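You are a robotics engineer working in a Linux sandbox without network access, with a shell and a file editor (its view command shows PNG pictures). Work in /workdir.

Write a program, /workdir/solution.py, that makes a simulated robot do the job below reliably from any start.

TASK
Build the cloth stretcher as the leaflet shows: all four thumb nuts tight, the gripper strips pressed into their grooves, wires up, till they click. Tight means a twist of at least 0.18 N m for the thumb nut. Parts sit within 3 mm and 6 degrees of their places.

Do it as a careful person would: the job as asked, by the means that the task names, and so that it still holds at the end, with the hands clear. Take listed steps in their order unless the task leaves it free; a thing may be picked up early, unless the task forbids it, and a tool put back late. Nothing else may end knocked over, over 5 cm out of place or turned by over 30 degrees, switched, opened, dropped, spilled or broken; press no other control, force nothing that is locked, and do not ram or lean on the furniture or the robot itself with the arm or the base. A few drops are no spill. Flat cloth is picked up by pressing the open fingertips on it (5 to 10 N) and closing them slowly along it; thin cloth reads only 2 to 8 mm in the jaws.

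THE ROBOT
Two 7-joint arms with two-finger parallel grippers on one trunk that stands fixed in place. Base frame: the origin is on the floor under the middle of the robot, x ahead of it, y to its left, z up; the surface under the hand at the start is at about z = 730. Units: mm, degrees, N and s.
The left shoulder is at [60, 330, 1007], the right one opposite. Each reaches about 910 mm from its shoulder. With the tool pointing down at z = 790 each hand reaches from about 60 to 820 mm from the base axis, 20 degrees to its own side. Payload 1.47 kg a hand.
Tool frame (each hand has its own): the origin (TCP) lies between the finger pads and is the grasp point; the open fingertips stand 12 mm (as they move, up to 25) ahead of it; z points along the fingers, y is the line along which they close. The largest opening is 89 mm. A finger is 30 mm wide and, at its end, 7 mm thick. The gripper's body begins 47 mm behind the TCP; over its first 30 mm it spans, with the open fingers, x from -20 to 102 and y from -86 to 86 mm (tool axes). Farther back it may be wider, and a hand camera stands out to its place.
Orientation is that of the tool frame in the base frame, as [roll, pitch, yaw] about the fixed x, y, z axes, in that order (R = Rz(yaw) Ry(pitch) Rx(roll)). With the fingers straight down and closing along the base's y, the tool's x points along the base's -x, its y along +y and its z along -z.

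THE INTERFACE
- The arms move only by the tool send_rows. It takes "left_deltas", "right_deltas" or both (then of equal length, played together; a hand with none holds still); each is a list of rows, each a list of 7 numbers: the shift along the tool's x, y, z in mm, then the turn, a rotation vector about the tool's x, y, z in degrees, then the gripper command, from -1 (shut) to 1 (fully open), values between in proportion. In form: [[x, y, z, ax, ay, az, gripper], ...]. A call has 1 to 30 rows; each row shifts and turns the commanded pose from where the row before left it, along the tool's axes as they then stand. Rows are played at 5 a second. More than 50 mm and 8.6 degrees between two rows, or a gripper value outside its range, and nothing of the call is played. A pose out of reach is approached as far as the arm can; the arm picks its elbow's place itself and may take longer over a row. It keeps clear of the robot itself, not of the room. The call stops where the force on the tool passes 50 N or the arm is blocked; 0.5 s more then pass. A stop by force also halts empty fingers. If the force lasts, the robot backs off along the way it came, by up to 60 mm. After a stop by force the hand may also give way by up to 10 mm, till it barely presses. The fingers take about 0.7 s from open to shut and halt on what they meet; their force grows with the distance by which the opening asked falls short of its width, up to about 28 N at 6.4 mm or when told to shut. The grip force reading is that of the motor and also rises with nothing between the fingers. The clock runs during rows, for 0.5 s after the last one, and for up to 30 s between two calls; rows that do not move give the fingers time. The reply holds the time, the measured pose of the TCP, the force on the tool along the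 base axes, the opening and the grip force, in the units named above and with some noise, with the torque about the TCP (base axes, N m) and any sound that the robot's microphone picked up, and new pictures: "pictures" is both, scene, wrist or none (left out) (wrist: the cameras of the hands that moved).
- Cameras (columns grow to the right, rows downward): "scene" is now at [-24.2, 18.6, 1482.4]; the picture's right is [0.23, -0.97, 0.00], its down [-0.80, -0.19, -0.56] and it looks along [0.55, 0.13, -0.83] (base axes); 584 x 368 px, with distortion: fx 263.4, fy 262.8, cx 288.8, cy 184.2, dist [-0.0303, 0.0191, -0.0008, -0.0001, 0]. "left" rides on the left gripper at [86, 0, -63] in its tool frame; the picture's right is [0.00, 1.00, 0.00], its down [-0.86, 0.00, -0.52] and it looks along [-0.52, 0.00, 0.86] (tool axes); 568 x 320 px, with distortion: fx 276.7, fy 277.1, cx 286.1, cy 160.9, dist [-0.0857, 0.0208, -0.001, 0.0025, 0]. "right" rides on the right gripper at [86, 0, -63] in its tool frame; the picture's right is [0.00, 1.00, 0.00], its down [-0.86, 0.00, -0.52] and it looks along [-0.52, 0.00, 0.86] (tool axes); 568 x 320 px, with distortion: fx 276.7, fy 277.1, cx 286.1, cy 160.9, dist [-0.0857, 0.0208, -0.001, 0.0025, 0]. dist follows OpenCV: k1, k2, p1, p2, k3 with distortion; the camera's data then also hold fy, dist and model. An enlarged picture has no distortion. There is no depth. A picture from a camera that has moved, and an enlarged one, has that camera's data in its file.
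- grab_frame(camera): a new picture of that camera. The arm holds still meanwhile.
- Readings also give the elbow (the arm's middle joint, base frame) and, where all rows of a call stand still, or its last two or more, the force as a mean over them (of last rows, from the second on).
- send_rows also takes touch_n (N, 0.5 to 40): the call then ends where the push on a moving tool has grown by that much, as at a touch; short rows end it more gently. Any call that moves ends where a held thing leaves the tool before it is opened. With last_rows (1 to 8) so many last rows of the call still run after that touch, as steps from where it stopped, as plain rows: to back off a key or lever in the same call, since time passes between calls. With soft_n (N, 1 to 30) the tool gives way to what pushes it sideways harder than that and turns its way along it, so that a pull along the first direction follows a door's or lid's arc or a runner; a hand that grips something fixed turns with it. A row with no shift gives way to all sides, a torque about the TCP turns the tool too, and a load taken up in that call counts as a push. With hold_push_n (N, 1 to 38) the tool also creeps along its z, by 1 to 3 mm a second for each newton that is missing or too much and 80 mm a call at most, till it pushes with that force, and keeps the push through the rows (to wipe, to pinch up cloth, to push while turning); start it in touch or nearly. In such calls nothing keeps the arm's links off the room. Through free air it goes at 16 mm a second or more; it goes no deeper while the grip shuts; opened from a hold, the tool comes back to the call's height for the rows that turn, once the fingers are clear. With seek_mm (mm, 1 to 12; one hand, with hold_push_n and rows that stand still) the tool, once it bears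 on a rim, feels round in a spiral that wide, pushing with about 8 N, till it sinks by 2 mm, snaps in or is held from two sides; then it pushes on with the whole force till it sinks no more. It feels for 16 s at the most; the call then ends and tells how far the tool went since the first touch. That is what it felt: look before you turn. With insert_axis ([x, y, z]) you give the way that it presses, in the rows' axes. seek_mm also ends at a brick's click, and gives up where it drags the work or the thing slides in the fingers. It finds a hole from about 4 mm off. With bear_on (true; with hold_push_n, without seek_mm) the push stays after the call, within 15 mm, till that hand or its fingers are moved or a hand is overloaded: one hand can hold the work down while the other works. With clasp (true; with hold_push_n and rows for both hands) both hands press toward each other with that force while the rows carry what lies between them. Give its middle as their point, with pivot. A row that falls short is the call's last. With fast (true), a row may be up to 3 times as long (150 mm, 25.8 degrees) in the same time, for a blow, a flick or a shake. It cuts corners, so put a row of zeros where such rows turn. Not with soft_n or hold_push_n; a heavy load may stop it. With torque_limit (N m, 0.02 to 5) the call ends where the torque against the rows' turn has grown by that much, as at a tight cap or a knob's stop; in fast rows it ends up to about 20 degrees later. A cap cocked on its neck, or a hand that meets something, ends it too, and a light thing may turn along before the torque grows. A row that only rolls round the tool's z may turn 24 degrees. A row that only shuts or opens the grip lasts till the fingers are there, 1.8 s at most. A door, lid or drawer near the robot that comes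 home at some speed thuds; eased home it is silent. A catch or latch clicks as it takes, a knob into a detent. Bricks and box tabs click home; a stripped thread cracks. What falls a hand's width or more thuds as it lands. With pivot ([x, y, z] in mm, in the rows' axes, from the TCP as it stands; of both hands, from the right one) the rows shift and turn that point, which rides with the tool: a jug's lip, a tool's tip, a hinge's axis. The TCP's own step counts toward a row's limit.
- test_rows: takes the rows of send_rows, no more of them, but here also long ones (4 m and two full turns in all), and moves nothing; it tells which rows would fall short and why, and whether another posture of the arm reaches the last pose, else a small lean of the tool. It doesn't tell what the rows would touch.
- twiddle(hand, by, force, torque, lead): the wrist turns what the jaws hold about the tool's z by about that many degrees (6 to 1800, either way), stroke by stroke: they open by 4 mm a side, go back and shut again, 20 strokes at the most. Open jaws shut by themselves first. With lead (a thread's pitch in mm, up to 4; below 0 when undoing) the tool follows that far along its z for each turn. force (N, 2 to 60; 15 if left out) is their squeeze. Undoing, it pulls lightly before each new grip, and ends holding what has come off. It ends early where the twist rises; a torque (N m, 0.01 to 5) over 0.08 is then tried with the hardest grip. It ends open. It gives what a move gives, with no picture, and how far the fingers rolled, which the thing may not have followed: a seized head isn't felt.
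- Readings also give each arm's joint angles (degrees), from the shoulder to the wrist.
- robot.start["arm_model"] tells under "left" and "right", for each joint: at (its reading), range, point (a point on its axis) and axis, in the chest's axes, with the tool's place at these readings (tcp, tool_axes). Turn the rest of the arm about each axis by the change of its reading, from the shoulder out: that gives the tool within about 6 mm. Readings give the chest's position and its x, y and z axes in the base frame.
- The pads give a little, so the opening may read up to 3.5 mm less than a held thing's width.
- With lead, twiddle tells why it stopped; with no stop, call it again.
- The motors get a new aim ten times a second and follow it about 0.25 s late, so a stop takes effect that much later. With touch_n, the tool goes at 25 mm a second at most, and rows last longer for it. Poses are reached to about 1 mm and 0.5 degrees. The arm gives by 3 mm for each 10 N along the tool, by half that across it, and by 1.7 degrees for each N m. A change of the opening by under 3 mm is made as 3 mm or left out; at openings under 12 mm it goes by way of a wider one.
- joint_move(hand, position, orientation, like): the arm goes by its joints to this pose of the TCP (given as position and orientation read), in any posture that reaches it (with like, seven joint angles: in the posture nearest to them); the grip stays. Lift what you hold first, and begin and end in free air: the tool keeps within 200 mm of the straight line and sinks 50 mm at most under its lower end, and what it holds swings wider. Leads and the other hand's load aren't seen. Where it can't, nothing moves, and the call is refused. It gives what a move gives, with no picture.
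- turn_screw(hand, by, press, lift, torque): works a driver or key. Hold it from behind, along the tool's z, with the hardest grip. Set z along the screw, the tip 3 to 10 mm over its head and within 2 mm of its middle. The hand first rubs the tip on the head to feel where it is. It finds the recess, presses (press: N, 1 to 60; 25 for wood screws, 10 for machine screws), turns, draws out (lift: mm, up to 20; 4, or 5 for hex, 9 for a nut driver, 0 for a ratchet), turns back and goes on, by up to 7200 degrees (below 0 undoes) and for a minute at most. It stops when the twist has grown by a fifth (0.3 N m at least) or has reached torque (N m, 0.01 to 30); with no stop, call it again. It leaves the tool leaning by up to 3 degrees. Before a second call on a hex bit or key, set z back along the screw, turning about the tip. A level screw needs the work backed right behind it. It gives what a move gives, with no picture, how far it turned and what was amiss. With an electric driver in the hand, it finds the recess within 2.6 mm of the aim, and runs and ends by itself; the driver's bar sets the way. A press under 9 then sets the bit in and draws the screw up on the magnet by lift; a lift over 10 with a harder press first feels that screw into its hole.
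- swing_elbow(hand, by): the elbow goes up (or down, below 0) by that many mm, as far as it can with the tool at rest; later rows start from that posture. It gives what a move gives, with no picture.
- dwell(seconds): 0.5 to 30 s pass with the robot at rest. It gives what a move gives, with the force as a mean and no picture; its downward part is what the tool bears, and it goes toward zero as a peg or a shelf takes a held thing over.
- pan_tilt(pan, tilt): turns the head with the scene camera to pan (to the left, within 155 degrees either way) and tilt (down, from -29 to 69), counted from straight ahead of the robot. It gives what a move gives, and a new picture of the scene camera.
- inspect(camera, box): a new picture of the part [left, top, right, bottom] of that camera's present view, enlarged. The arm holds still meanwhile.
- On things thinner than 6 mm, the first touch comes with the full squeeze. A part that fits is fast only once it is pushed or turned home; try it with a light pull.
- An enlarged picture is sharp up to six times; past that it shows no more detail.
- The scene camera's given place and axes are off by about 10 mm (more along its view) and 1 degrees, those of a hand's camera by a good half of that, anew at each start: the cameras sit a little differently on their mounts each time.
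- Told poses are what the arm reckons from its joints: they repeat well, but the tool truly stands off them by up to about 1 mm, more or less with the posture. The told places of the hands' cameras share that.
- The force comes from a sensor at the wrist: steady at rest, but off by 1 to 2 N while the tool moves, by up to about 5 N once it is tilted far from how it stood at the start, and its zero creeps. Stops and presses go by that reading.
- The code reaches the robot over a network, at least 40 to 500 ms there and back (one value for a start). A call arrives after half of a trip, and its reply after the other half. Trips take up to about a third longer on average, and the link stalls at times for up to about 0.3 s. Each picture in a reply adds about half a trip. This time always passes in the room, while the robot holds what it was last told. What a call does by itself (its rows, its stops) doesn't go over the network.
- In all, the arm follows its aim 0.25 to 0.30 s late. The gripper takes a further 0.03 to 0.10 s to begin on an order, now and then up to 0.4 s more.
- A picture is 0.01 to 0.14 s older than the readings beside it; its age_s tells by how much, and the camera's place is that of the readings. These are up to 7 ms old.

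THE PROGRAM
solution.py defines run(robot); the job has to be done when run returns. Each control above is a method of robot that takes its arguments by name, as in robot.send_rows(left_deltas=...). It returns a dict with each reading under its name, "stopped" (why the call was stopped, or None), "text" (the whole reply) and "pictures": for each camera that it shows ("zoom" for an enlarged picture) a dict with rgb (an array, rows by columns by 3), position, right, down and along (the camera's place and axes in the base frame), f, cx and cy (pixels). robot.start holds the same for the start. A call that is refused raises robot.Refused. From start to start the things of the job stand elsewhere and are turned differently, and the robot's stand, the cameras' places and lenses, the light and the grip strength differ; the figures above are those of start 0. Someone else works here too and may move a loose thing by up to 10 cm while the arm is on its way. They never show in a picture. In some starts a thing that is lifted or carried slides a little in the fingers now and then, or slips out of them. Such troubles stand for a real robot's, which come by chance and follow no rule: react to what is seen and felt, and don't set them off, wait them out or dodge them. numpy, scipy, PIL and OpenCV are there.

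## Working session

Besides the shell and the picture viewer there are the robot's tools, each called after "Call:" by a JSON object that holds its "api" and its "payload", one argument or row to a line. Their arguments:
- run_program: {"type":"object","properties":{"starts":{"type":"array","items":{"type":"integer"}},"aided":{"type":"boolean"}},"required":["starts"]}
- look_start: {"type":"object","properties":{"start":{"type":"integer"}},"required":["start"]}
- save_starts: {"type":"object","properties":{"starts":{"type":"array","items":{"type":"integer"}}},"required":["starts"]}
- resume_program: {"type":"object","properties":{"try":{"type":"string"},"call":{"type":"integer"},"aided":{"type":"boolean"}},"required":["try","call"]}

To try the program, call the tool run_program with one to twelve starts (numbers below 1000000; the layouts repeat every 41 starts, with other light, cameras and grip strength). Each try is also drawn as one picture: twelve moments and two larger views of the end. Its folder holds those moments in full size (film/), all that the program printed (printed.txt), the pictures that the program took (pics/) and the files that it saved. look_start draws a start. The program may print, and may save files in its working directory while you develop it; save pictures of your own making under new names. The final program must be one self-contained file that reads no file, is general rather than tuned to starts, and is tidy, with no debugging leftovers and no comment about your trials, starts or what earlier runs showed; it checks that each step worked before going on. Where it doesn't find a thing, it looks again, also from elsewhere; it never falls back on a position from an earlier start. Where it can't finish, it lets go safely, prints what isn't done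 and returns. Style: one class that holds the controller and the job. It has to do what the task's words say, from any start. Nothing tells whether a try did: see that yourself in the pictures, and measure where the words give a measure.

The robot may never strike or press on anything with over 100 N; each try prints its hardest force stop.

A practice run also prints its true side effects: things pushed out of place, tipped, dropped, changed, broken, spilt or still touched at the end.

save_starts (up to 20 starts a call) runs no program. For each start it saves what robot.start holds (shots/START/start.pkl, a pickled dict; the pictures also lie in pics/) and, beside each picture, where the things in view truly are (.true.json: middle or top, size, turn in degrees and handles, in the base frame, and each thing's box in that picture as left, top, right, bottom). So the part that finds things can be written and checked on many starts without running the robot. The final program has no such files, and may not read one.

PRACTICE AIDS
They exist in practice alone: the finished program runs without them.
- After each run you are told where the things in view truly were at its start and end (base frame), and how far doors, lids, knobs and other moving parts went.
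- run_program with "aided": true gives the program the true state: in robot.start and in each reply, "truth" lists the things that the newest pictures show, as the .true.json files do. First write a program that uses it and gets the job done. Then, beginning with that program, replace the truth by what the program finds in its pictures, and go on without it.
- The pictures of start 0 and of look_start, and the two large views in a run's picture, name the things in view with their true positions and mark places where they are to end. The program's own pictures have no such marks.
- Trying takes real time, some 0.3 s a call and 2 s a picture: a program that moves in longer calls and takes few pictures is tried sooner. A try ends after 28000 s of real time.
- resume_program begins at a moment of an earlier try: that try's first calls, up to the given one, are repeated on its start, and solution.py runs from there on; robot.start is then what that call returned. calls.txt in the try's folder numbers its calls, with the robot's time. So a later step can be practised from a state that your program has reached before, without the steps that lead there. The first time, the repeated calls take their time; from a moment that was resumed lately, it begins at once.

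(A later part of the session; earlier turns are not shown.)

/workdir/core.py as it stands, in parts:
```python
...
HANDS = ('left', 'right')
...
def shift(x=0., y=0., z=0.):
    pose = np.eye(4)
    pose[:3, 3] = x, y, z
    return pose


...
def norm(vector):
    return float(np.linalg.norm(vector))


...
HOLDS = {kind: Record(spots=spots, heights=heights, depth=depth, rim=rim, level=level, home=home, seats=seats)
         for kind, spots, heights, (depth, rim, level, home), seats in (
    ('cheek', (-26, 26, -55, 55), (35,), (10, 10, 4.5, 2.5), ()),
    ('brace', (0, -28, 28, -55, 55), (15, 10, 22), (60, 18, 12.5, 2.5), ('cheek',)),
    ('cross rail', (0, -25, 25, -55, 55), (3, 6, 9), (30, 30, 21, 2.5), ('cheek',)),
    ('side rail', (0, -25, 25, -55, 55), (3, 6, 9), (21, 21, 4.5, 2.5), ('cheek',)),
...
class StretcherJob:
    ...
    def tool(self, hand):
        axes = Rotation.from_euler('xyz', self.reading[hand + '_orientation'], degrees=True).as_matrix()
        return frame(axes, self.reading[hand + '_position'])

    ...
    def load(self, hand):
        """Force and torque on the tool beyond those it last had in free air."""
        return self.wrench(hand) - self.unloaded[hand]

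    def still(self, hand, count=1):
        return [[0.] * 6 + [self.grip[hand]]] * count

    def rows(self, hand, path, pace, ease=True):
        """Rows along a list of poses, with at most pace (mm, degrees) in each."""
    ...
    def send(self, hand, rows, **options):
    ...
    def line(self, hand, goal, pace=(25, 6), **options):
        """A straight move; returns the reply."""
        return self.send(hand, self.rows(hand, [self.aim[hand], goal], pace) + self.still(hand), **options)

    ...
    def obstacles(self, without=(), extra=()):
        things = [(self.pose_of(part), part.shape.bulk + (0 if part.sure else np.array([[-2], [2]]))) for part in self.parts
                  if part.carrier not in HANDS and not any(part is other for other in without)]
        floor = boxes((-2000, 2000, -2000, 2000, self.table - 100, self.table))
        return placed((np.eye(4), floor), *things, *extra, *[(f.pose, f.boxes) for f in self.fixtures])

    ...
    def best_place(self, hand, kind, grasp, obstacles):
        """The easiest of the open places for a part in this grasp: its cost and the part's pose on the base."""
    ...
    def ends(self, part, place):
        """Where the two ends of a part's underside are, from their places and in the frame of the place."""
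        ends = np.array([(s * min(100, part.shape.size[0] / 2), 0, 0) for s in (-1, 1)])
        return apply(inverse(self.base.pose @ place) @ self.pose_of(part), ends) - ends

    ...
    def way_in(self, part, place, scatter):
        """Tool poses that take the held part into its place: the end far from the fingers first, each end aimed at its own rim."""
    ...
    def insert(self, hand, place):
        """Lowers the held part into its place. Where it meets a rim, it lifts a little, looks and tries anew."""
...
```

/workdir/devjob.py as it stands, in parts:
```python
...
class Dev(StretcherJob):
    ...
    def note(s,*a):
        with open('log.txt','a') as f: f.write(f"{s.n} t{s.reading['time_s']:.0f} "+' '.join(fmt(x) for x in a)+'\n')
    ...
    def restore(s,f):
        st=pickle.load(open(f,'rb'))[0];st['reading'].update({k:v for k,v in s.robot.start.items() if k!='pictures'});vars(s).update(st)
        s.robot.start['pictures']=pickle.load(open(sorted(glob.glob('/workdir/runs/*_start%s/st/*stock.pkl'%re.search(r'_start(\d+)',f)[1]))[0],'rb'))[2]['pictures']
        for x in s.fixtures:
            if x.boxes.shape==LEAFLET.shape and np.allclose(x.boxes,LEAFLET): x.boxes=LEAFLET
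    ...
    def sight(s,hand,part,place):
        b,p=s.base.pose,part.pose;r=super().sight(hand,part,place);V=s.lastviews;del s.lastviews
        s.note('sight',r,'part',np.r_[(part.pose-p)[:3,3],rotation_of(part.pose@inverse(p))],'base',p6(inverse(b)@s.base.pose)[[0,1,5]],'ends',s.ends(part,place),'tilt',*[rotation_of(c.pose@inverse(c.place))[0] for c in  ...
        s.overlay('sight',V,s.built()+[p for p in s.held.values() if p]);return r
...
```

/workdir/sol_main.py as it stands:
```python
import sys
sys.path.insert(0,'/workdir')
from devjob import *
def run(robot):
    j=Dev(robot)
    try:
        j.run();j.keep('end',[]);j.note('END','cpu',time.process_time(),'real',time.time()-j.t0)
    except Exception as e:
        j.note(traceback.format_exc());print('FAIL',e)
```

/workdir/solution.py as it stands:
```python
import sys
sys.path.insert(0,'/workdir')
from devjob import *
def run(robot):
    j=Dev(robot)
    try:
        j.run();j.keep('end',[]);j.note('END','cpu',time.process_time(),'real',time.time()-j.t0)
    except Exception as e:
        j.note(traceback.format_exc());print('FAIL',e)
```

View /workdir/runs/024_start2/film.png

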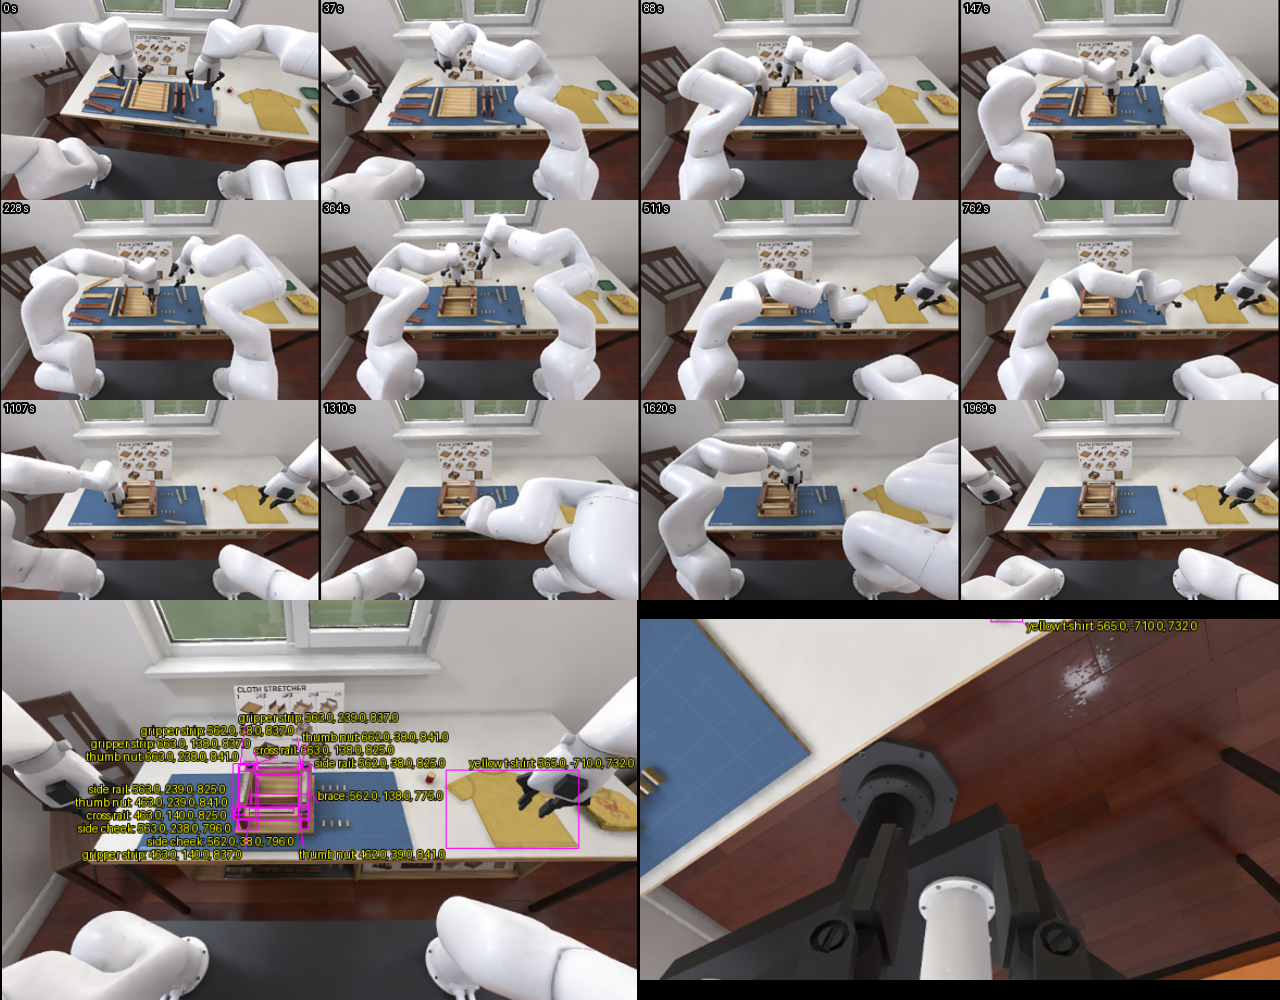

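```bash
cd /workdir && tail -12 runs/024_start12/joints.txt | tr -s ' ' | cut -c1-140; grep -E "^(9[0-9]|10[0-9]|11[0-4]) " runs/024_start12/log.txt | cut -c1-330; echo; grep -E "^(24[0-9]|25[0-4]) " runs/024_start7/log.txt | cut -c1-330; awk '$1>235 && $1<262' runs/024_start7/joints.txt | tr -s ' '; echo;  grep -E "^(33[0-9]|112[0-9]|121[0-9]|122[0-4]) " runs/024_start1/log.txt | cut -c1-330
```

```text
68 left [ 29.9 -45.1 -45.2 132.7 -30.5 83.9 29.9] 1240.0 [ 330. 32. 1019.27 0. 0. -0. ]
69 right [ 67.6 34.7 -37.4 82.1 -8.6 81.6 114.5] 1224.1 [ 559.67 29.46 950.54 -29.64 10.13 -108.73]
71 right [ 48.8 14.2 -37.5 108. 18.2 62.4 96.9] 1280.9 [ 520.94 17.41 934.67 7.6 0.03 -110.89]
73 right [ 27.9 -44.9 -44.2 133.5 -29.8 83. 29.3] 1240.9 [ 330. -32. 1019.27 0. 0. 0. ]
74 left [ 69.1 43.5 -37.6 82.4 28.2 63.7 26.8] 1191.2 [628.93 -42.14 852.44 0. 0. 42.23]
81 left [ 67.6 33.5 -41.8 104.9 27.4 52.4 13.6] 1230.1 [557. -31.25 826.92 0.17 0.04 31.32]
82 right [ 53.4 28.8 -45.3 97.7 45.5 66.8 61.5] 1245.9 [583.53 23.48 917.48 20.08 -6.37 -93.56]
99 right [ 29.3 -45.3 -45. 133.1 -30.4 83.6 30. ] 1239.0 [ 330. -32. 1019.27 0. 0. 0. ]
100 left [ 84.3 44. -79.9 110.3 13.7 63.8 89.2] 1211.0 [499.5 -6.46 924.79 30.88 2.09 94.89]
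102 left [ 52.8 22.6 -69.4 114. 32.8 62.9 57.1] 1270.0 [499.95 6.91 912.21 -7.69 -0.42 81.98]
104 left [ 36.8 -18.8 -47.4 164.8 -66.4 9.8 52. ] 1296.0 [355.59 -2.95 831.95 1.24 -23.97 2.98]
175 left [ 40.3 42. -108.4 112.2 -140.3 -84.9 134.3] 1236.0 [ 330. 32. 1019.27 0. 0. -0. ]
92 t151 sight {share=0.94 count=521} part [-0.06 -0.05 0.11 0.03 -0.06 0.02] base [-0.27 -0.21 0. ] ends [[ 0.43 0.46 0.65] [ 0.42 0.54 -0.1 ]] tilt -0.27 sh 0.93 0.38
98 t158 sight {share=0.94 count=712} part [ 0.26 0.44 -0.12 0.18 0.02 -0.03] base [ 0.08 0.2 -0.01] ends [[ 0.26 0.49 -0.08] [ 0.26 0.38 -0.15]] tilt -0.27 0.18 sh 0.98 0.58 0.93
98 t158 confirm {share=0.94 count=712} [[ 0.26 0.49 -0.08] [ 0.26 0.38 -0.15]]
98 t158 room cpu 0.15
98 t158 ADD brace cpu 19.34 real 120.98
103 t169 identify {kind=brace pose=[552.61 311.73 737.45  -0.     0.     0.02] tint=0.92} {share=0.81 count=328} tilt 0.00
103 t169 ASIDE brace
103 t169 way_down cpu 0.33
103 t169 take brace {hand=left grasp={tool=[-115.12    0.     44.25  176.07   -0.     37.42] cost=7.08} opening=30.00 cost=7.66}
110 t182 feel {share=1.00 count=36} moved [ 0. -0.12 0.02 -0.11 0.01 0.07]
110 t182 taken w 16.00
110 t182 put_down left [402.72  90.89 737.27   0.01   0.01  90.1 ]
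111 t186  > send_rows {'fast': True} left hand out of reach, approached as far as the arm can: row 9 (row 9: joint 6, 7 at its end (1 is at the shoulder); short by 30.0 mm and 8.0 degrees)
112 t187  > send_rows {'fast': True} left hand out of reach, approached as far as the arm can: row 1 (row 1: joint 6, 7 at its end (1 is at the shoulder); short by 22.0 mm and 6.0 degrees)
112 t187 UNWIND left (75.70 75.70 -112.30 109.50 -108.10 -94.70 175.30)
113 t189  > send_rows {} left hand out of reach, approached as far as the arm can: row 2 (row 2: joint 6, 7 at its end (1 is at the shoulder); short by 30.0 mm and 0.0 degrees)
114 t189 TROUBLE joint_move was refused: it found no way there; nothing moved

242 t313 sight {share=0.94 count=940} part [ 0.41 0.49 0.04 0.04 0.12 -0.16] base [-0.31 -0.24 -0.01] ends [[ 0.49 -0.13 -0.03] [ 0.49 -0.69 0.11]] tilt -0.25 0.24 sh 0.99 0.90 0.90 0.94 0.98 0.94
242 t313 confirm {share=0.94 count=940} [[ 0.49 -0.13 -0.03] [ 0.49 -0.69 0.11]]
242 t313 room cpu 0.11
242 t313 ADD side rail cpu 35.67 real 221.20
246 t323  > send_rows {'fast': True} right hand out of reach, approached as far as the arm can: row 10 (row 10: the arm would meet the other arm; short by 5.0 mm and 9.0 degrees)
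247 t324  > send_rows {'fast': True} right hand out of reach, approached as far as the arm can: row 1 (row 1: the arm would meet the other arm; short by 3.0 mm and 5.0 degrees)
247 t324 UNWIND right (57.20 44.40 32.40 69.90 -33.70 61.90 -58.70)
248 t325  > send_rows {} right hand out of reach, approached as far as the arm can: row 1 (row 1: the arm would meet the other arm; short by 17.0 mm and 0.0 degrees)
251 t333  > send_rows {'fast': True} right hand out of reach, approached as far as the arm can: row 18 (row 18: the arm would meet the other arm; short by 17.0 mm and 2.0 degrees)
252 t334  > send_rows {'fast': True} right hand out of reach, approached as far as the arm can: row 1 (row 1: the arm would meet the other arm; short by 17.0 mm and 3.0 degrees)
253 t334  > send_rows {'fast': True} right hand out of reach, approached as far as the arm can: row 1 (row 1: the arm would meet the other arm; short by 18.0 mm and 3.0 degrees)
253 t334 TROUBLE the right hand does not reach its goal
243 left [ -4.7 -31.9 -22.1 135.1 -11.6 75. 11.3] 1280.9 [ 330. 32. 1019.84 0. 0. -0. ]
244 right [ 73.1 40.7 1.7 68.5 -22.9 60.5 91.8] 1195.1 [706. 68.92 937.88 -17.72 -13.44 -76.93]
257 right [-31.1 -29. -0.8 135.5 -0.1 73.4 -0.2] 1289.1 [ 330. -32. 1019.84 0. 0. 0. ]

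331 t386  > send_rows {'fast': True} right hand out of reach, approached as far as the arm can: row 11 (row 11: the arm would meet the other arm; short by 7.0 mm and 1.0 degrees)
332 t387  > send_rows {'fast': True} right hand out of reach, approached as far as the arm can: row 1 (row 1: the arm would meet the other arm; short by 7.0 mm and 1.0 degrees)
332 t387 UNWIND right (57.70 30.80 23.10 89.30 -47.20 62.00 96.50)
336 t396  > send_rows {'fast': True} right hand out of reach, approached as far as the arm can: row 15 (row 15: the arm would meet the other arm; short by 7.0 mm and 0.0 degrees)
337 t397  > send_rows {'fast': True} right hand out of reach, approached as far as the arm can: row 1 (row 1: the arm would meet the other arm; short by 9.0 mm and 1.0 degrees)
338 t398  > send_rows {'fast': True} right hand out of reach, approached as far as the arm can: row 1 (row 1: the arm would meet the other arm; short by 9.0 mm and 1.0 degrees)
338 t398 TROUBLE the right hand does not reach its goal
1125 t1741 identify {kind=nut pose=[ 176.06 -100.16  729.91   -0.     -0.     -0.09] tint=0.00} {share=0.23 count=150} tilt 0.00
1125 t1741 TROUBLE no nut lies where one was seen
1128 t1746  > send_rows {'fast': True} left hand out of reach, approached as far as the arm can: row 1 (row 1: the arm would meet the other arm; short by 4.0 mm and 0.0 degrees)
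1210 t1812 stock 3.70 st[ 458 -354]0.99 st[ 523 -392]0.97 st[ 640 -539]0.96 st[ 353 -557]0.75 3
1217 t1832  > send_rows {'fast': True} left hand out of reach, approached as far as the arm can: row 20 (row 20: the arm would meet the other arm; short by 52.0 mm and 0.0 degrees)
1218 t1833  > send_rows {'fast': True} left hand out of reach, approached as far as the arm can: row 1 (row 1: the arm would meet the other arm; short by 23.0 mm and 0.0 degrees)
1218 t1833 UNWIND left (-66.40 -34.90 127.30 87.50 58.70 56.70 -67.20)
1222 t1843  > send_rows {'fast': True} left hand out of reach, approached as far as the arm can: row 20 (row 20: the arm would meet the other arm; short by 55.0 mm and 0.0 degrees)
1223 t1844  > send_rows {'fast': True} left hand out of reach, approached as far as the arm can: row 1 (row 1: the arm would meet the other arm; short by 22.0 mm and 0.0 degrees)
1224 t1845  > send_rows {'fast': True} left hand out of reach, approached as far as the arm can: row 1 (row 1: the arm would meet the other arm; short by 22.0 mm and 0.0 degrees)
1224 t1845 TROUBLE the left hand does not reach its goal
```

```bash
cd /workdir && cat > ins.py <<'E'
import sys,re
d,a,b=sys.argv[1],int(sys.argv[2]),int(sys.argv[3])
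for l in open(f'runs/{d}/log.txt'):
    w=l.split()
    if w[0].isdigit() and a<=int(w[0])<=b:
        if w[2]=='insert':
            v=[float(x) for x in re.findall(r'-?\d+\.?\d*',l.split('insert')[1])]
            print(w[0],'  ins %d z%.1f e0 %.1f %.1f e1 %.1f %.1f dz %.1f rim %.1f %.1f %.1f %.1f F %.1f %.1f %.1f T %.2f %.2f %.2f'%(v[0],v[1],v[2],v[3],v[5],v[6],v[7]-v[4],*v[8:18]))
        elif w[2]=='sight': 
            if len(sys.argv)>4: print(re.sub(r'\s+',' ',l)[:190])
        elif w[2]!='>': print(re.sub(r'\s+',' ',l)[:190])
E
grep -n "ADD" runs/024_start2/log.txt | head -3; python ins.py 024_start2 75 300 | head -40
```

```text
5:38 t43 ADD cheek cpu 13.20 real 56.45
21:74 t92 ADD cheek cpu 15.86 real 86.00
101:262 t244 ADD brace cpu 26.18 real 189.57
79 t100 identify {kind=cheek pose=[550.57 -91.76 737.71 0. 0. -0.2 ] tint=0.92} {share=0.91 count=507} tilt 0.00 
79 t100 take cheek {hand=left grasp={tool=[-26. 0. 59.9 180. 0. 0. ] cost=0.33} opening=32.00 cost=0.33} 
80 t103 UNWIND left (99.50 38.80 -142.70 134.30 22.80 79.30 -22.10) 
90 t119 feel {share=0.75 count=52} moved [-0.05 0.09 -0.04 0.11 0.03 0.02] 
90 t119 taken w 18.10 
92 t124 watch [586.69 22.84 916.4 20.04 -6.58 -93.73] 
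98   ins 0 z10.3 e0 0.0 0.2 e1 -0.1 0.5 dz -5.3 rim 0.0 0.0 0.0 0.0 F 0.1 -0.5 -0.1 T 0.09 0.00 0.00
105   ins 1 z11.7 e0 0.2 0.1 e1 0.1 0.5 dz -6.3 rim 0.0 0.0 0.0 0.0 F 0.0 -0.2 0.3 T 0.10 -0.09 0.05
112   ins 2 z11.5 e0 0.4 -0.3 e1 0.3 0.8 dz -6.0 rim 0.0 0.0 0.0 0.0 F 0.7 0.3 0.0 T 0.09 0.03 0.09
119   ins 3 z9.9 e0 0.0 -0.2 e1 -0.0 0.3 dz -3.3 rim 0.0 0.0 0.0 0.0 F 0.5 -0.6 -0.5 T 0.09 0.06 -0.01
126   ins 4 z10.9 e0 0.1 -1.1 e1 0.0 0.6 dz -5.1 rim 0.0 0.0 0.0 0.0 F 0.3 -0.6 -0.2 T 0.08 0.03 -0.01
133   ins 5 z9.8 e0 -0.7 0.7 e1 -0.8 1.1 dz -6.9 rim 0.0 0.0 0.0 0.0 F 0.6 -0.2 -0.3 T 0.04 0.09 -0.01
140   ins 6 z11.6 e0 0.9 0.1 e1 0.8 -0.4 dz -5.5 rim 0.0 0.0 0.0 0.0 F -0.9 0.3 1.0 T 0.12 0.00 0.09
147   ins 7 z10.6 e0 0.4 0.7 e1 0.4 0.5 dz -4.8 rim 0.0 0.0 0.0 0.0 F -0.5 0.0 0.7 T 0.14 -0.16 0.09
154   ins 8 z11.1 e0 0.2 0.3 e1 0.2 0.6 dz -4.7 rim 0.0 0.0 0.0 0.0 F 0.2 -0.4 -0.3 T 0.06 0.03 -0.01
161   ins 9 z10.1 e0 -0.0 0.5 e1 -0.1 1.4 dz -5.1 rim 0.0 0.0 0.0 0.0 F 0.0 -0.5 -0.2 T 0.13 0.02 0.02
168   ins 10 z11.9 e0 0.3 -0.4 e1 0.2 0.5 dz -6.9 rim 0.0 0.0 0.0 0.0 F -1.5 0.4 0.4 T 0.02 0.05 0.03
175   ins 11 z12.2 e0 0.8 -0.2 e1 0.8 0.7 dz -5.5 rim 0.0 0.0 0.0 0.0 F 0.4 -0.5 0.1 T 0.08 0.04 -0.02
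182   ins 12 z10.9 e0 0.3 1.3 e1 0.2 0.9 dz -5.3 rim 0.0 0.0 0.0 0.0 F -0.9 0.9 1.1 T 0.05 0.00 0.12
189   ins 13 z10.5 e0 0.5 0.1 e1 0.5 0.6 dz -4.2 rim 0.0 0.0 0.0 0.0 F 0.3 -0.1 0.2 T 0.06 0.00 0.02
196   ins 14 z10.2 e0 0.3 0.2 e1 0.3 -0.5 dz -5.0 rim 0.0 0.0 0.0 0.0 F 0.2 -0.3 0.9 T 0.07 -0.04 0.00
203   ins 15 z12.0 e0 0.6 -1.1 e1 0.5 -0.2 dz -5.8 rim 0.0 0.0 0.0 0.0 F 0.7 0.3 -0.1 T -0.03 0.09 0.00
210   ins 16 z11.1 e0 0.4 -0.6 e1 0.3 0.5 dz -5.7 rim 0.0 0.0 0.0 0.0 F 0.8 -0.1 0.1 T 0.09 0.08 0.03
217   ins 17 z10.8 e0 0.1 -0.6 e1 -0.0 0.5 dz -5.3 rim 0.0 0.0 0.0 0.0 F 0.6 -0.1 0.1 T 0.08 0.00 0.03
224   ins 18 z11.7 e0 0.7 -0.3 e1 0.7 -0.3 dz -5.1 rim 0.0 0.0 0.0 0.0 F 0.0 0.3 0.5 T 0.09 -0.06 0.08
231   ins 19 z11.2 e0 0.4 0.8 e1 0.4 0.2 dz -5.2 rim 0.0 0.0 0.0 0.0 F 0.8 -0.2 -0.2 T 0.03 0.11 -0.01
238   ins 20 z10.8 e0 -0.1 -0.2 e1 -0.2 0.9 dz -6.3 rim 0.0 0.0 0.0 0.0 F 0.2 0.0 0.3 T 0.07 0.02 0.04
245   ins 21 z10.6 e0 0.5 0.1 e1 0.5 0.7 dz -5.1 rim 0.0 0.0 0.0 0.0 F 0.3 0.5 0.7 T 0.12 -0.12 0.13
252   ins 22 z-0.4 e0 -0.2 1.0 e1 -0.2 1.1 dz -0.6 rim 0.0 0.0 0.0 0.0 F 0.9 0.0 -0.3 T -0.01 0.13 -0.01
262 t244 confirm {share=0.92 count=666} [[ 0.29 -0.19 -0.07] [ 0.29 -0.25 -0.12]] 
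262 t244 room cpu 0.08 
262 t244 ADD brace cpu 26.18 real 189.57 
267 t252 identify {kind=brace pose=[552.21 309.85 737.98 -0. 0. -0.24] tint=0.95} {share=0.96 count=328} tilt 0.00 
267 t252 ASIDE brace 
267 t252 way_down cpu 0.32 
267 t252 take brace {hand=left grasp={tool=[-110.18 0. 42.67 179.01 -0. 18.82] cost=6.10} opening=30.00 cost=7.29} 
274 t262 feel {share=0.95 count=34} moved [-0.01 0.13 -0.02 0.11 -0.01 -0.12] 
274 t262 taken w 15.90 
274 t262 put_down left [400.85 115.22 737.69 0. 0.01 89.78] 
276 t268 feel {share=0.94 count=34} moved [ 0.02 0.1 0.03 0.09 0.03 -0.11] 
```

```bash
cd /workdir && grep "ADD nut" runs/024_start8/log.txt | cut -c1-30 | tr '\n' ' '; python ins.py 024_start8 450 540 v | head -50
```

```text
317 t456 ADD nut cpu 48.02 rea 398 t702 ADD nut cpu 57.89 rea 451 t906 ADD nut cpu 66.45 rea 606 t1099 ADD nut cpu 89.47 re 763 t1293 ADD nut cpu 109.35 r 919 t1485 ADD nut cpu 129.46 r 1002 t1757 ADD nut cpu 141.33  451 t906 sight {share=0.89 count=254} part [ 0.24 -0.01 -0.22 0.02 0.16 -0. ] base [-0.32 0.07 0. ] ends [[ 0.21 -0.12 -0.03] [ 0.21 -0.12 -0.09]] tilt 0.60 -3.98 sh 0.91 0.89 0.85 0.78 0.00
451 t906 confirm {share=0.89 count=254} [[ 0.21 -0.12 -0.03] [ 0.21 -0.12 -0.09]] 
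451 t906 room cpu 0.11 
451 t906 ADD nut cpu 66.45 real 646.23 
455 t916 identify {kind=nut pose=[ 704.73 -320.9 730.44 0. -0. -0.2 ] tint=0.89} {share=0.86 count=153} tilt 0.00 
455 t916 take nut {hand=right grasp={tool=[ 0. 0. 27.25 -109.33 -142.99 0. ] cost=0.00} opening=40.00 cost=0.63} 
462 t929 feel {share=0.76 count=94} moved [-2.36 0.15 0.79 0.05 2.63 0.04] 
462 t929 taken w 25.20 
465 t934 sight {share=0.82 count=158} part [ 0.51 0.16 -0.62 0.03 -0.29 -0. ] base [ 0.37 0.26 -0.08] ends [[ 0.27 0.45 25.9 ] [ 0.27 0.58 25.94]] tilt 0.07 -0.08 sh 0.92 0.83 0.91 0.84 0.92
467   ins 0 z10.9 e0 -0.0 -0.4 e1 -0.0 -0.2 dz -0.3 rim -0.1 -0.2 -0.1 -0.1 F 0.4 -0.6 0.0 T 0.01 0.01 -0.01
470 t940 sight {share=0.88 count=154} part [ 0.01 0.19 -0.15 0.04 -0.17 -0. ] base [-0.1 0.25 -0.02] ends [[ 0.57 -0.41 13.54] [ 0.57 -0.27 13.41]] tilt -0.10 -0.04 sh 0.92 0.91 0.93 0.84 0.
472   ins 1 z11.4 e0 0.2 0.3 e1 0.2 0.3 dz -0.1 rim -0.3 0.0 -0.3 0.1 F 0.2 -0.8 0.2 T -0.01 0.00 0.01
475 t946 sight {share=0.87 count=152} part [-0.12 0.2 0.18 0.05 -0.06 -0. ] base [-0.14 -0.16 0.02] ends [[-0.25 0.42 13.44] [-0.25 0.37 13.53]] tilt -0.20 -0.04 sh 0.94 0.88 0.88 0.85 0.92 
477   ins 2 z11.0 e0 0.3 0.0 e1 0.3 0.3 dz 0.0 rim -0.4 0.1 -0.4 0.1 F 0.3 -0.4 0.6 T -0.01 0.03 0.01
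480 t952 sight {share=0.90 count=151} part [-0.02 0.12 0.01 0.04 -0.03 -0. ] base [ 0.11 0.1 -0.01] ends [[-0.9 -0.28 14.22] [-0.9 -0.05 14.19]] tilt -0.22 -0.04 sh 0.92 0.85 0.91 0.82 0.92 
482   ins 3 z10.4 e0 0.3 0.1 e1 0.3 0.1 dz -0.2 rim -0.5 0.1 -0.5 0.1 F 0.0 -0.6 0.0 T 0.02 0.00 -0.01
485 t957 sight {share=0.86 count=149} part [ 0.05 0.07 -0.03 0.02 0.04 -0. ] base [-0.02 -0.1 0.09] ends [[-0.55 0.2 13.57] [-0.55 0.07 13.52]] tilt -0.18 -0.08 sh 0.95 0.81 0.95 0.76 0.81 1
487   ins 4 z11.4 e0 -0.2 0.1 e1 -0.2 0.5 dz -0.6 rim -0.5 0.1 -0.5 0.1 F 0.3 -0.9 0.2 T 0.00 0.00 0.00
490 t963 sight {share=0.90 count=149} part [-0.14 0.01 0.15 0.01 0.02 -0. ] base [-0.08 0.16 0.01] ends [[ 0.05 0.21 14.56] [ 0.05 0.62 14.22]] tilt -0.16 -0.10 sh 0.94 0.82 0.91 0.81 0.76 1
492   ins 5 z12.4 e0 -0.8 1.0 e1 -0.8 0.6 dz -0.2 rim -0.5 0.1 -0.5 0.1 F 0.1 -0.1 0.7 T 0.01 -0.03 0.00
495 t969 sight {share=0.92 count=150} part [ 0.01 -0.01 -0.03 0.01 -0.13 -0. ] base [ 0.12 -0.03 -0.04] ends [[-1.12 0.53 14.37] [-1.12 0.18 14.22]] tilt -0.23 -0.06 sh 0.96 0.83 0.88 0.79 0
497   ins 6 z10.7 e0 1.0 0.3 e1 0.9 -0.1 dz -0.0 rim -0.6 0.1 -0.6 0.2 F 0.0 -0.5 -0.1 T -0.01 -0.03 0.00
500 t975 sight {share=0.90 count=151} part [ 0.01 -0.02 -0.03 0.01 0.01 -0. ] base [-0.03 0.05 0. ] ends [[-0.07 0.6 13.61] [-0.07 0.17 13.57]] tilt -0.23 -0.07 sh 0.94 0.92 0.86 0.78 0.81 1
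502   ins 7 z11.8 e0 -0.0 0.3 e1 -0.0 0.3 dz -0.2 rim -0.6 0.1 -0.6 0.1 F 0.2 -0.6 0.3 T -0.05 -0.03 0.00
505 t980 sight {share=0.93 count=149} part [ 0.03 0.01 -0.04 0.01 -0. -0. ] base [-0.1 0.08 -0.01] ends [[-1.06 0.29 14.72] [-1.06 0.27 14.71]] tilt -0.25 -0.09 sh 0.93 0.88 0.88 0.85 0.84 0
507   ins 8 z12.5 e0 -0.2 0.5 e1 -0.2 0.5 dz -0.5 rim -0.6 0.1 -0.6 0.2 F 0.0 -0.4 0.3 T -0.02 -0.02 0.00
510 t986 sight {share=0.88 count=149} part [-0.05 0.01 0.07 0.01 -0.08 -0. ] base [ 0.04 -0.06 0.04] ends [[-0.52 0.57 14.95] [-0.52 0.51 14.37]] tilt -1.30 -0.07 sh 0.93 0.86 0.91 0.85 0.80
512   ins 9 z12.6 e0 -0.7 1.2 e1 -0.7 1.9 dz -0.6 rim -1.8 1.1 -1.8 1.1 F 0.1 0.0 0.3 T -0.03 0.00 0.00
515 t991 sight {share=0.91 count=144} part [ 0.17 0.04 -0.13 0.01 0.15 -0. ] base [ 0.05 -0.07 0. ] ends [[-1.14 1.32 15.03] [-1.16 2.04 14.44]] tilt -0.18 -0.08 sh 0.92 0.83 0.93 0.87 0.77 
517   ins 10 z11.7 e0 0.6 1.0 e1 0.6 0.7 dz 0.1 rim -0.5 0.1 -0.5 0.1 F 0.1 -0.4 0.3 T -0.02 -0.01 0.00
520 t998 sight {share=0.92 count=151} part [-0.08 -0.01 0.06 0.01 0.02 -0. ] base [ 0.04 -0.21 -0.04] ends [[-1.21 1.16 13.85] [-1.21 0.87 13.87]] tilt -0.23 -0.05 sh 0.95 0.83 0.91 0.81 0.8
522   ins 11 z11.9 e0 -0.1 0.4 e1 -0.1 1.4 dz -0.2 rim -0.6 0.1 -0.6 0.2 F 0.1 -0.5 0.5 T -0.02 0.00 0.00
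525 t1003 sight {share=0.88 count=149} part [ 0.03 0.02 0. 0.01 0. -0. ] base [-0.09 0.07 0.02] ends [[-0.86 -0.17 13.99] [-0.87 0.79 13.79]] tilt -0.19 -0.06 sh 0.93 0.81 0.91 0.84 0.79 0.9
527   ins 12 z11.7 e0 0.4 1.1 e1 0.3 0.2 dz -0.0 rim -0.6 0.1 -0.6 0.1 F 0.4 -0.7 0.8 T -0.01 -0.02 -0.01
530 t1010 sight {share=0.85 count=152} part [-0.03 -0.01 -0. 0.01 -0.07 -0. ] base [0.12 0.1 0.01] ends [[ 0.29 0.66 13.81] [ 0.27 -0.28 13.77]] tilt -0.25 -0.11 sh 0.92 0.90 0.88 0.80 0.81 
532   ins 13 z11.1 e0 0.7 0.7 e1 0.7 0.5 dz 0.1 rim -0.5 0.2 -0.5 0.2 F -0.3 -0.3 0.5 T -0.02 -0.01 -0.01
535 t1016 sight {share=0.87 count=150} part [ 0.04 -0.01 -0.02 0.01 0.01 -0. ] base [-0.23 -0.08 -0.01] ends [[-0.54 1.52 13.35] [-0.54 1.36 13.42]] tilt -0.16 -0.09 sh 0.94 0.85 0.88 0.82 0
537   ins 14 z10.9 e0 0.6 0.2 e1 0.6 -0.2 dz -0.1 rim -0.5 0.1 -0.5 0.1 F -0.1 -0.5 0.7 T -0.01 0.00 0.00
540 t1022 sight {share=0.88 count=151} part [-0.02 -0.01 0.02 0. 0.06 -0. ] base [ 0.12 0.17 -0.01] ends [[-0.52 -0.15 13.31] [-0.52 -0.59 13.24]] tilt -0.20 -0.08 sh 0.94 0.89 0.98 0.80 0.8
```

```bash
cd /workdir && python ins.py 024_start2 90 135 v | cut -c1-210; python ins.py 024_start2 240 262 v | cut -c1-210; ls runs/024_start2/ov | sed -n 28,50p | tr '\n' ' '
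```

```text
90 t119 feel {share=0.75 count=52} moved [-0.05 0.09 -0.04 0.11 0.03 0.02] 
90 t119 taken w 18.10 
92 t124 watch [586.69 22.84 916.4 20.04 -6.58 -93.73] 
96 t124 sight {share=0.91 count=545} part [-0.83 -0.12 -0.01 0.23 -0.25 -0.05] base [0.63 0.09 0.03] ends [[-1.35 -0.21 22.87] [-1.35 -0.24 22.11]] tilt -0.14 sh 0.93 0.93 
98   ins 0 z10.3 e0 0.0 0.2 e1 -0.1 0.5 dz -5.3 rim 0.0 0.0 0.0 0.0 F 0.1 -0.5 -0.1 T 0.09 0.00 0.00
103 t130 sight {share=0.95 count=569} part [-0.04 -0.14 0.12 0.15 0.21 -0.04] base [-0.19 -0.33 0. ] ends [[ 0.04 0.45 15.06] [-0.01 0.91 10.52]] tilt -0.14 sh 0.96 0.93 
105   ins 1 z11.7 e0 0.2 0.1 e1 0.1 0.5 dz -6.3 rim 0.0 0.0 0.0 0.0 F 0.0 -0.2 0.3 T 0.10 -0.09 0.05
110 t135 sight {share=0.95 count=588} part [ 0.55 -0.04 -0.26 0.11 0.18 0.03] base [ 0.24 0.26 -0.01] ends [[ 0.08 0.09 17.34] [-0.02 0.16 11.3 ]] tilt -0.14 sh 0.97 0.93 
112   ins 2 z11.5 e0 0.4 -0.3 e1 0.3 0.8 dz -6.0 rim 0.0 0.0 0.0 0.0 F 0.7 0.3 0.0 T 0.09 0.03 0.09
117 t140 sight {share=0.95 count=597} part [ 0.05 -0.06 -0.06 0.04 -0.03 -0.02] base [ 0.03 0.03 -0.01] ends [[ 0.21 -0.03 16.95] [ 0.12 0.15 10.8 ]] tilt -0.14 sh 0.98 0.93 
119   ins 3 z9.9 e0 0.0 -0.2 e1 -0.0 0.3 dz -3.3 rim 0.0 0.0 0.0 0.0 F 0.5 -0.6 -0.5 T 0.09 0.06 -0.01
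124 t145 sight {share=0.94 count=564} part [-0.14 -0.07 0.11 0.02 0.14 -0.05] base [0.08 0.04 0.01] ends [[-0.81 0.44 13.83] [-0.87 -0.3 9.14]] tilt -0.14 sh 0.96 0.91 
126   ins 4 z10.9 e0 0.1 -1.1 e1 0.0 0.6 dz -5.1 rim 0.0 0.0 0.0 0.0 F 0.3 -0.6 -0.2 T 0.08 0.03 -0.01
131 t150 sight {share=0.94 count=568} part [-0.35 -0.03 0.2 -0.01 -0.05 -0.03] base [-0.33 -0.17 0.02] ends [[ 0.02 -0.54 15.18] [-0.05 1.22 10.01]] tilt -0.14 sh 0.97 0.93 
133   ins 5 z9.8 e0 -0.7 0.7 e1 -0.8 1.1 dz -6.9 rim 0.0 0.0 0.0 0.0 F 0.6 -0.2 -0.3 T 0.04 0.09 -0.01
243 t229 sight {share=0.85 count=573} part [ 0.29 -0.05 -0.21 -0.03 0.14 -0.02] base [ 0.06 -0.04 0. ] ends [[ 0.13 -0.09 16.16] [ 0.05 1.14 10.7 ]] tilt -0.14 sh 0.96 0.92 
245   ins 21 z10.6 e0 0.5 0.1 e1 0.5 0.7 dz -5.1 rim 0.0 0.0 0.0 0.0 F 0.3 0.5 0.7 T 0.12 -0.12 0.13
250 t234 sight {share=0.85 count=571} part [-0.21 0.01 0.25 0.02 -0. 0.04] base [ 0.08 0.02 -0.01] ends [[-1.07 0.33 15.91] [-1.16 0.09 9.73]] tilt -0.14 sh 0.95 0.92 
252   ins 22 z-0.4 e0 -0.2 1.0 e1 -0.2 1.1 dz -0.6 rim 0.0 0.0 0.0 0.0 F 0.9 0.0 -0.3 T -0.01 0.13 -0.01
256 t239 sight {share=0.84 count=484} part [ 0.07 0.08 -0.07 -0.04 -0. -0.02] base [-0.3 -0.18 0.03] ends [[ 0.09 1.15 -0.32] [ 0.09 1.19 -0.84]] tilt -0.14 sh 0.94 0.93 
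262 t244 sight {share=0.92 count=666} part [ 0.29 -0.22 -0.09 0.04 0.01 -0.02] base [ 0.4 0.34 -0.05] ends [[ 0.29 -0.19 -0.07] [ 0.29 -0.25 -0.12]] tilt -0.14 0.04 sh 0.95 0.88 0.93 
262 t244 confirm {share=0.92 count=666} [[ 0.29 -0.19 -0.07] [ 0.29 -0.25 -0.12]] 
262 t244 room cpu 0.08 
262 t244 ADD brace cpu 26.18 real 189.57 
0079_id_0.jpg 0079_id_1.jpg 0090_feel_0.jpg 0096_sight_0.jpg 0096_sight_1.jpg 0096_sight_2.jpg 0096_sight_3.jpg 0103_sight_0.jpg 0103_sight_1.jpg 0103_sight_2.jpg 0103_sight_3.jpg 0110_sight_0.jpg 0110_sight_1.jpg 0110_sight_2.jpg 0110_sight_3.jpg 0117_sight_0.jpg 0117_sight_1.jpg 0117_sight_2.jpg 0117_sight_3.jpg 0124_sight_0.jpg 0124_sight_1.jpg 0124_sight_2.jpg 0124_sight_3.jpg 
```

```bash
cd /workdir && cp solution.py sol_main.py && cat > exp1.py <<'E'
import sys
sys.path.insert(0,'/workdir')
from devjob import *
def find(robot,files):
    for f in files:
        st=pickle.load(open(f,'rb'))[0]
        if abs(st['reading']['time_s']-robot.start['time_s'])<3 and norm(np.array(st['reading']['left_position'])-robot.start['left_position'])<2: return f
def run(robot):
    j=Dev(robot)
    j.restore(find(robot,['/workdir/runs/024_start2/st/0096_base.pkl','/workdir/runs/024_start8/st/0465_base.pkl']))
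    hand=[h for h in HANDS if j.held[h]][0];part=j.held[hand]
    place=j.best_place(hand,part.kind,part.grasp,j.obstacles())[1];hold=HOLDS[part.kind]
    try:
        for a,b in [((0,0),(0,0)),((0,1.3),(0,1.3)),((1.5,0),(1.5,0)),((-1.2,-1.2),(-1.2,-1.2)),((0,1),(0,-1)),((0,-1.5),(0,.5)),((2,2),(2,2))]:
            if part.kind=='nut': b=a
            j.sight(hand,part,place)
            path=j.way_in(part,place,np.array([a,b],float))
            j.line(hand,path[0],(4,2))
            j.send(hand,j.rows(hand,[j.aim[hand],*path[1:]],(1.6,1))+j.still(hand),touch_n=3.5)
            j.note('TRY',a,b,j.ends(part,place),j.load(hand))
            for k in range(2):
                if j.ends(part,place)[:,2].max()<hold.home: break
                t=j.reading['time_s']
                r=j.send(hand,j.still(hand,5),hold_push_n=9,seek_mm=3,insert_axis=(-j.tool(hand)[2,:3]).tolist())
                j.note('SEEK',j.reading['time_s']-t,j.ends(part,place),j.load(hand))
            j.sight(hand,part,place)
            j.line(hand,shift(z=hold.depth+6-j.ends(part,place)[:,2].min())@j.aim[hand],(4,2))
    except Exception as e:
        j.note(traceback.format_exc());print('FAIL',e)
E
cp exp1.py solution.py; ls runs/024_start2/st/0096* runs/024_start8/st/0465*
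```

```text
runs/024_start2/st/0096_base.pkl
runs/024_start8/st/0465_base.pkl
```

Call:
{"api": "resume_program", "payload": {
  "try": "024_start2",
  "call": 96
}}

```text
start 2: the program ran to its end; ended at 220 s after 83 calls; force stops 0; side effects: gf cheek2 is still touched; picture: runs/025_start2/film.png
truly, at the start (base frame, mm): side cheek middle [552.0, -38.0, 788.0], turned 0.0 degrees; side cheek middle [552.0, -92.0, 788.0], turned 0.0 degrees; brace middle [552.0, 311.0, 756.0], turned 0.0 degrees; cross rail middle [758.0, 492.0, 745.0], turned 130.0 degrees; cross rail middle [619.0, 464.0, 747.0], turned 90.0 degrees; side rail middle [522.0, 468.0, 747.0], turned -90.0 degrees; side rail middle [430.0, 486.0, 747.0], turned 77.0 degrees; thumb nut middle [367.0, -253.0, 739.0], turned 23.0 degrees; thumb nut middle [483.0, -215.0, 745.0], turned 178.0 degrees; thumb nut middle [695.0, -360.0, 737.0], turned 12.0 degrees; thumb nut middle [787.0, -163.0, 737.0], turned 9.0 degrees; gripper strip middle [610.0, -152.0, 746.0], turned 10.0 degrees; gripper strip middle [640.0, -198.0, 746.0], turned 0.0 degrees; gripper strip middle [394.0, -106.0, 746.0], turned 81.0 degrees; gripper strip middle [507.0, -315.0, 744.0], turned 170.0 degrees; stretcher base middle [562.0, 140.0, 747.0], turned -90.0 degrees
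truly, at the end (base frame, mm): side cheek middle [558.0, 245.0, 796.0], turned -1.0 degrees; side cheek middle [553.0, 47.0, 814.0], turned -1.0 degrees; brace middle [552.0, 311.0, 756.0], turned 0.0 degrees; cross rail middle [758.0, 492.0, 745.0], turned 130.0 degrees; cross rail middle [619.0, 464.0, 747.0], turned 90.0 degrees; side rail middle [522.0, 468.0, 747.0], turned -90.0 degrees; side rail middle [430.0, 486.0, 747.0], turned 77.0 degrees; thumb nut middle [367.0, -253.0, 739.0], turned 23.0 degrees; thumb nut middle [483.0, -215.0, 745.0], turned 178.0 degrees; thumb nut middle [695.0, -360.0, 737.0], turned 12.0 degrees; thumb nut middle [787.0, -163.0, 737.0], turned 9.0 degrees; gripper strip middle [610.0, -152.0, 746.0], turned 10.0 degrees; gripper strip middle [640.0, -198.0, 746.0], turned 0.0 degrees; gripper strip middle [394.0, -106.0, 746.0], turned 81.0 degrees; gripper strip middle [507.0, -316.0, 744.0], turned 171.0 degrees; stretcher base middle [555.0, 146.0, 747.0], turned -91.0 degrees
```

```bash
cd /workdir; d=$(ls -d runs/* | tail -1); echo $d; cut -c1-330 $d/log.txt | grep -v "changed by as much" | sed 's/ tilt .*//'
```

```text
runs/025_start2
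100 t125 sight {share=0.96 count=547} part [-1.18 -0.1 -0.02 0.26 -0.23 -0.01] base [0.84 0.12 0.02] ends [[-1.88 -0.19 23.25] [-1.89 -0.66 21.81]]
102 t132 TRY (0 0) (0 0) [[-0.17 -0.02 0.62] [-0.17 0.21 0.58]] [0. 0. 0.2 0.04 0.09 0.04]
106 t132 sight {share=0.95 count=481} part [ 0.07 -0.01 0.59 0.08 0.2 0.1 ] base [-0.42 0.1 0.02] ends [[ 0.27 0.09 -0.45] [ 0.27 -0.09 0.24]]
111 t134 sight {share=0.94 count=553} part [-0.21 -0.1 -0.34 0.06 -0.15 -0.07] base [ 0.08 -0.24 0.02] ends [[ 0.05 0.54 16.27] [ 0.05 0.52 16.81]]
113 t140 TRY (0 1.30) (0 1.30) [[-0.06 0.5 0.24] [-0.06 0.84 0.07]] [ 0.2 -0.4 0.3 0.03 0. 0.03]
117 t140 sight {share=0.92 count=483} part [0.19 0.01 0.43 0.05 0.01 0.08] base [ 0.03 -0.04 -0.01] ends [[ 0.11 0.66 -0.37] [ 0.11 0.72 -0.51]]
122 t144 sight {share=0.93 count=556} part [-0.34 -0.07 -0.3 0.03 -0.04 -0.04] base [-0.06 -0.11 -0. ] ends [[-0.18 1.16 16.77] [-0.18 1.35 16.51]]
124 t148 TRY (1.50 0) (1.50 0) [[ 3.29 -0.42 10.43] [ 3.27 -0.22 7.37]] [-0.6 -0.3 2.3 0.06 -0.21 0. ]
125 t152  > send_rows {'hold_push_n': 9, 'seek_mm': 3, 'insert_axis': [0.01221700083524717, -0.012216089076326382, 0.9998507448905918]} the left tool went since the first touch: [-1.2, 0.6, -5.7] | stopped in row 5 (left hand): it sank and bears again, or is held from two sides; the commanded pose is now the measured one
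125 t152 SEEK 3.60 [[1.78 0.84 5.56] [1.7 0.71 0.06]] [ 0.8 0.3 2.3 -0.02 -0.07 0.08]
126 t169  > send_rows {'hold_push_n': 9, 'seek_mm': 3, 'insert_axis': [0.02443217815265315, 1.2242675406434755e-16, 0.9997014897811831]} the left tool went since the first touch: [-9.9, 0.0, -4.6]
126 t169 SEEK 17.20 [[-6.6 1.15 0.02] [-6.65 -1.79 -3.03]] [ 0.4 -8.4 7.8 -0.26 -0.27 -0.02]
130 t169 sight {share=0.86 count=469} part [ 0.93 0.04 -1.4 -0.28 0.77 0.02] base [-3.67 -1.39 -1.04] ends [[-0.21 0.7 -0.23] [-0.21 1.33 -0.53]]
135 t172 sight {share=0.90 count=550} part [ 0.01 0.1 -0.18 -0.05 0.12 0.27] base [-2.02 7.43 -0.03] ends [[-0.3 1.12 10.53] [-0.34 1.59 6.69]]
137 t177 TRY (-1.20 -1.20) (-1.20 -1.20) [[-1.47 -0.34 11.69] [-1.55 0.48 6.11]] [ 1.6 2.3 -0.8 0.21 0.05 0.02]
138 t180  > send_rows {'hold_push_n': 9, 'seek_mm': 3, 'insert_axis': [0.040131792532559746, 0.0017439223208398592, 0.99919287325474]} the left tool went since the first touch: [-1.7, 0.9, -5.8] | stopped in row 5 (left hand): it sank and bears again, or is held from two sides; the commanded pose is now the measured one
138 t180 SEEK 3.00 [[ 0.03 0.35 -0.29] [ 0.03 -0.18 0.43]] [ 0.7 -0.2 1. 0.08 -0.12 0.01]
142 t180 sight {share=0.95 count=459} part [ 0.06 0.12 0.24 0.09 -0.13 -0.11] base [-0.45 0.16 0.03] ends [[ 0.48 -0.06 -0.68] [ 0.48 -0.33 -0.27]]
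147 t183 sight {share=0.94 count=555} part [-0.57 -0.15 -0.16 0.19 -0.12 -0.11] base [ 0.3 -0.31 0.01] ends [[ 0.39 0.25 16.64] [ 0.39 0.32 16.57]]
149 t187 TRY (0 1) (0 -1) [[ 0.2 0.64 14.4 ] [ 0.13 -0.71 9.42]] [0.5 0.5 0.6 0.05 0. 0.08]
150 t190  > send_rows {'hold_push_n': 9, 'seek_mm': 3, 'insert_axis': [0.03315517838852627, -0.0034887323107226646, 0.9994441269490202]} the left tool went since the first touch: [-0.8, 0.4, -8.5] | stopped in row 5 (left hand): it sank and bears again, or is held from two sides; the commanded pose is now the measured one
150 t190 SEEK 3.70 [[-1.5 0.19 1.53] [-1.54 -0.1 -2.75]] [ 0.2 -0.1 1.9 0.12 -0.13 0. ]
154 t190 sight {share=0.93 count=456} part [ 0.85 0.01 -0.3 0.02 1.19 -0.08] base [-0.28 -0.09 -0.09] ends [[-0.23 -0.02 -0.46] [-0.23 0.28 -0.57]]
159 t194 sight {share=0.95 count=551} part [-0.02 -0.08 -0.47 0.01 0.01 -0.02] base [-0.15 -0.07 -0.04] ends [[-0.23 0.63 17.12] [-0.23 0.83 16.69]]
161 t198 TRY (0 -1.50) (0 0.50) [[ 0.2 -1.33 14.05] [ 0.12 0.96 9.09]] [ 0.5 0.1 0. -0.01 0.07 0. ]
162 t201  > send_rows {'hold_push_n': 9, 'seek_mm': 3, 'insert_axis': [0.05407881298477529, -0.006971044412607238, 0.9985123366919184]} the left tool went since the first touch: [-0.7, 0.9, -9.2] | stopped in row 5 (left hand): it sank and bears again, or is held from two sides; the commanded pose is now the measured one
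162 t201 SEEK 3.70 [[ 0.17 0.44 0.68] [ 0.16 0.97 -1.49]] [ 0.1 -0.4 1.2 0.1 -0.09 0.01]
166 t201 sight {share=0.90 count=471} part [0.26 0.03 0.06 0.06 0.53 0.08] base [-0.12 0.44 -0.01] ends [[ 0.55 0.11 -0.51] [ 0.55 0.37 -0.81]]
171 t205 sight {share=0.93 count=556} part [ 0.03 0.03 -0.57 -0.09 -0.01 -0.05] base [ 0.25 -0.33 -0.01] ends [[ 0.04 1.28 16.95] [ 0.04 1.77 16.23]]
173 t209 TRY (2 2) (2 2) [[ 2.73 1.4 13.19] [ 2.69 2.59 8.97]] [ 0.1 -0.1 0.4 0.05 -0.05 0.01]
174 t216  > send_rows {'hold_push_n': 9, 'seek_mm': 3, 'insert_axis': [0.05930637357596163, -0.0034845072680746913, 0.9982337463051263]} the left tool went since the first touch: [-4.9, 0.2, -8.1] | stopped in row 5 (left hand): it sank and bears again, or is held from two sides; the commanded pose is now the measured one
174 t216 SEEK 7.20 [[-1.75 0.76 2.46] [-1.81 1. -2.45]] [ 2.2 -2.4 -0.5 -0.05 -0.08 -0.1 ]
178 t216 sight {share=0.85 count=472} part [ 0.87 -0.4 -0.44 0.35 1.72 -0.06] base [-0.39 0.17 0.01] ends [[-0.5 0.88 -0.27] [-0.51 1.33 0.81]]
```

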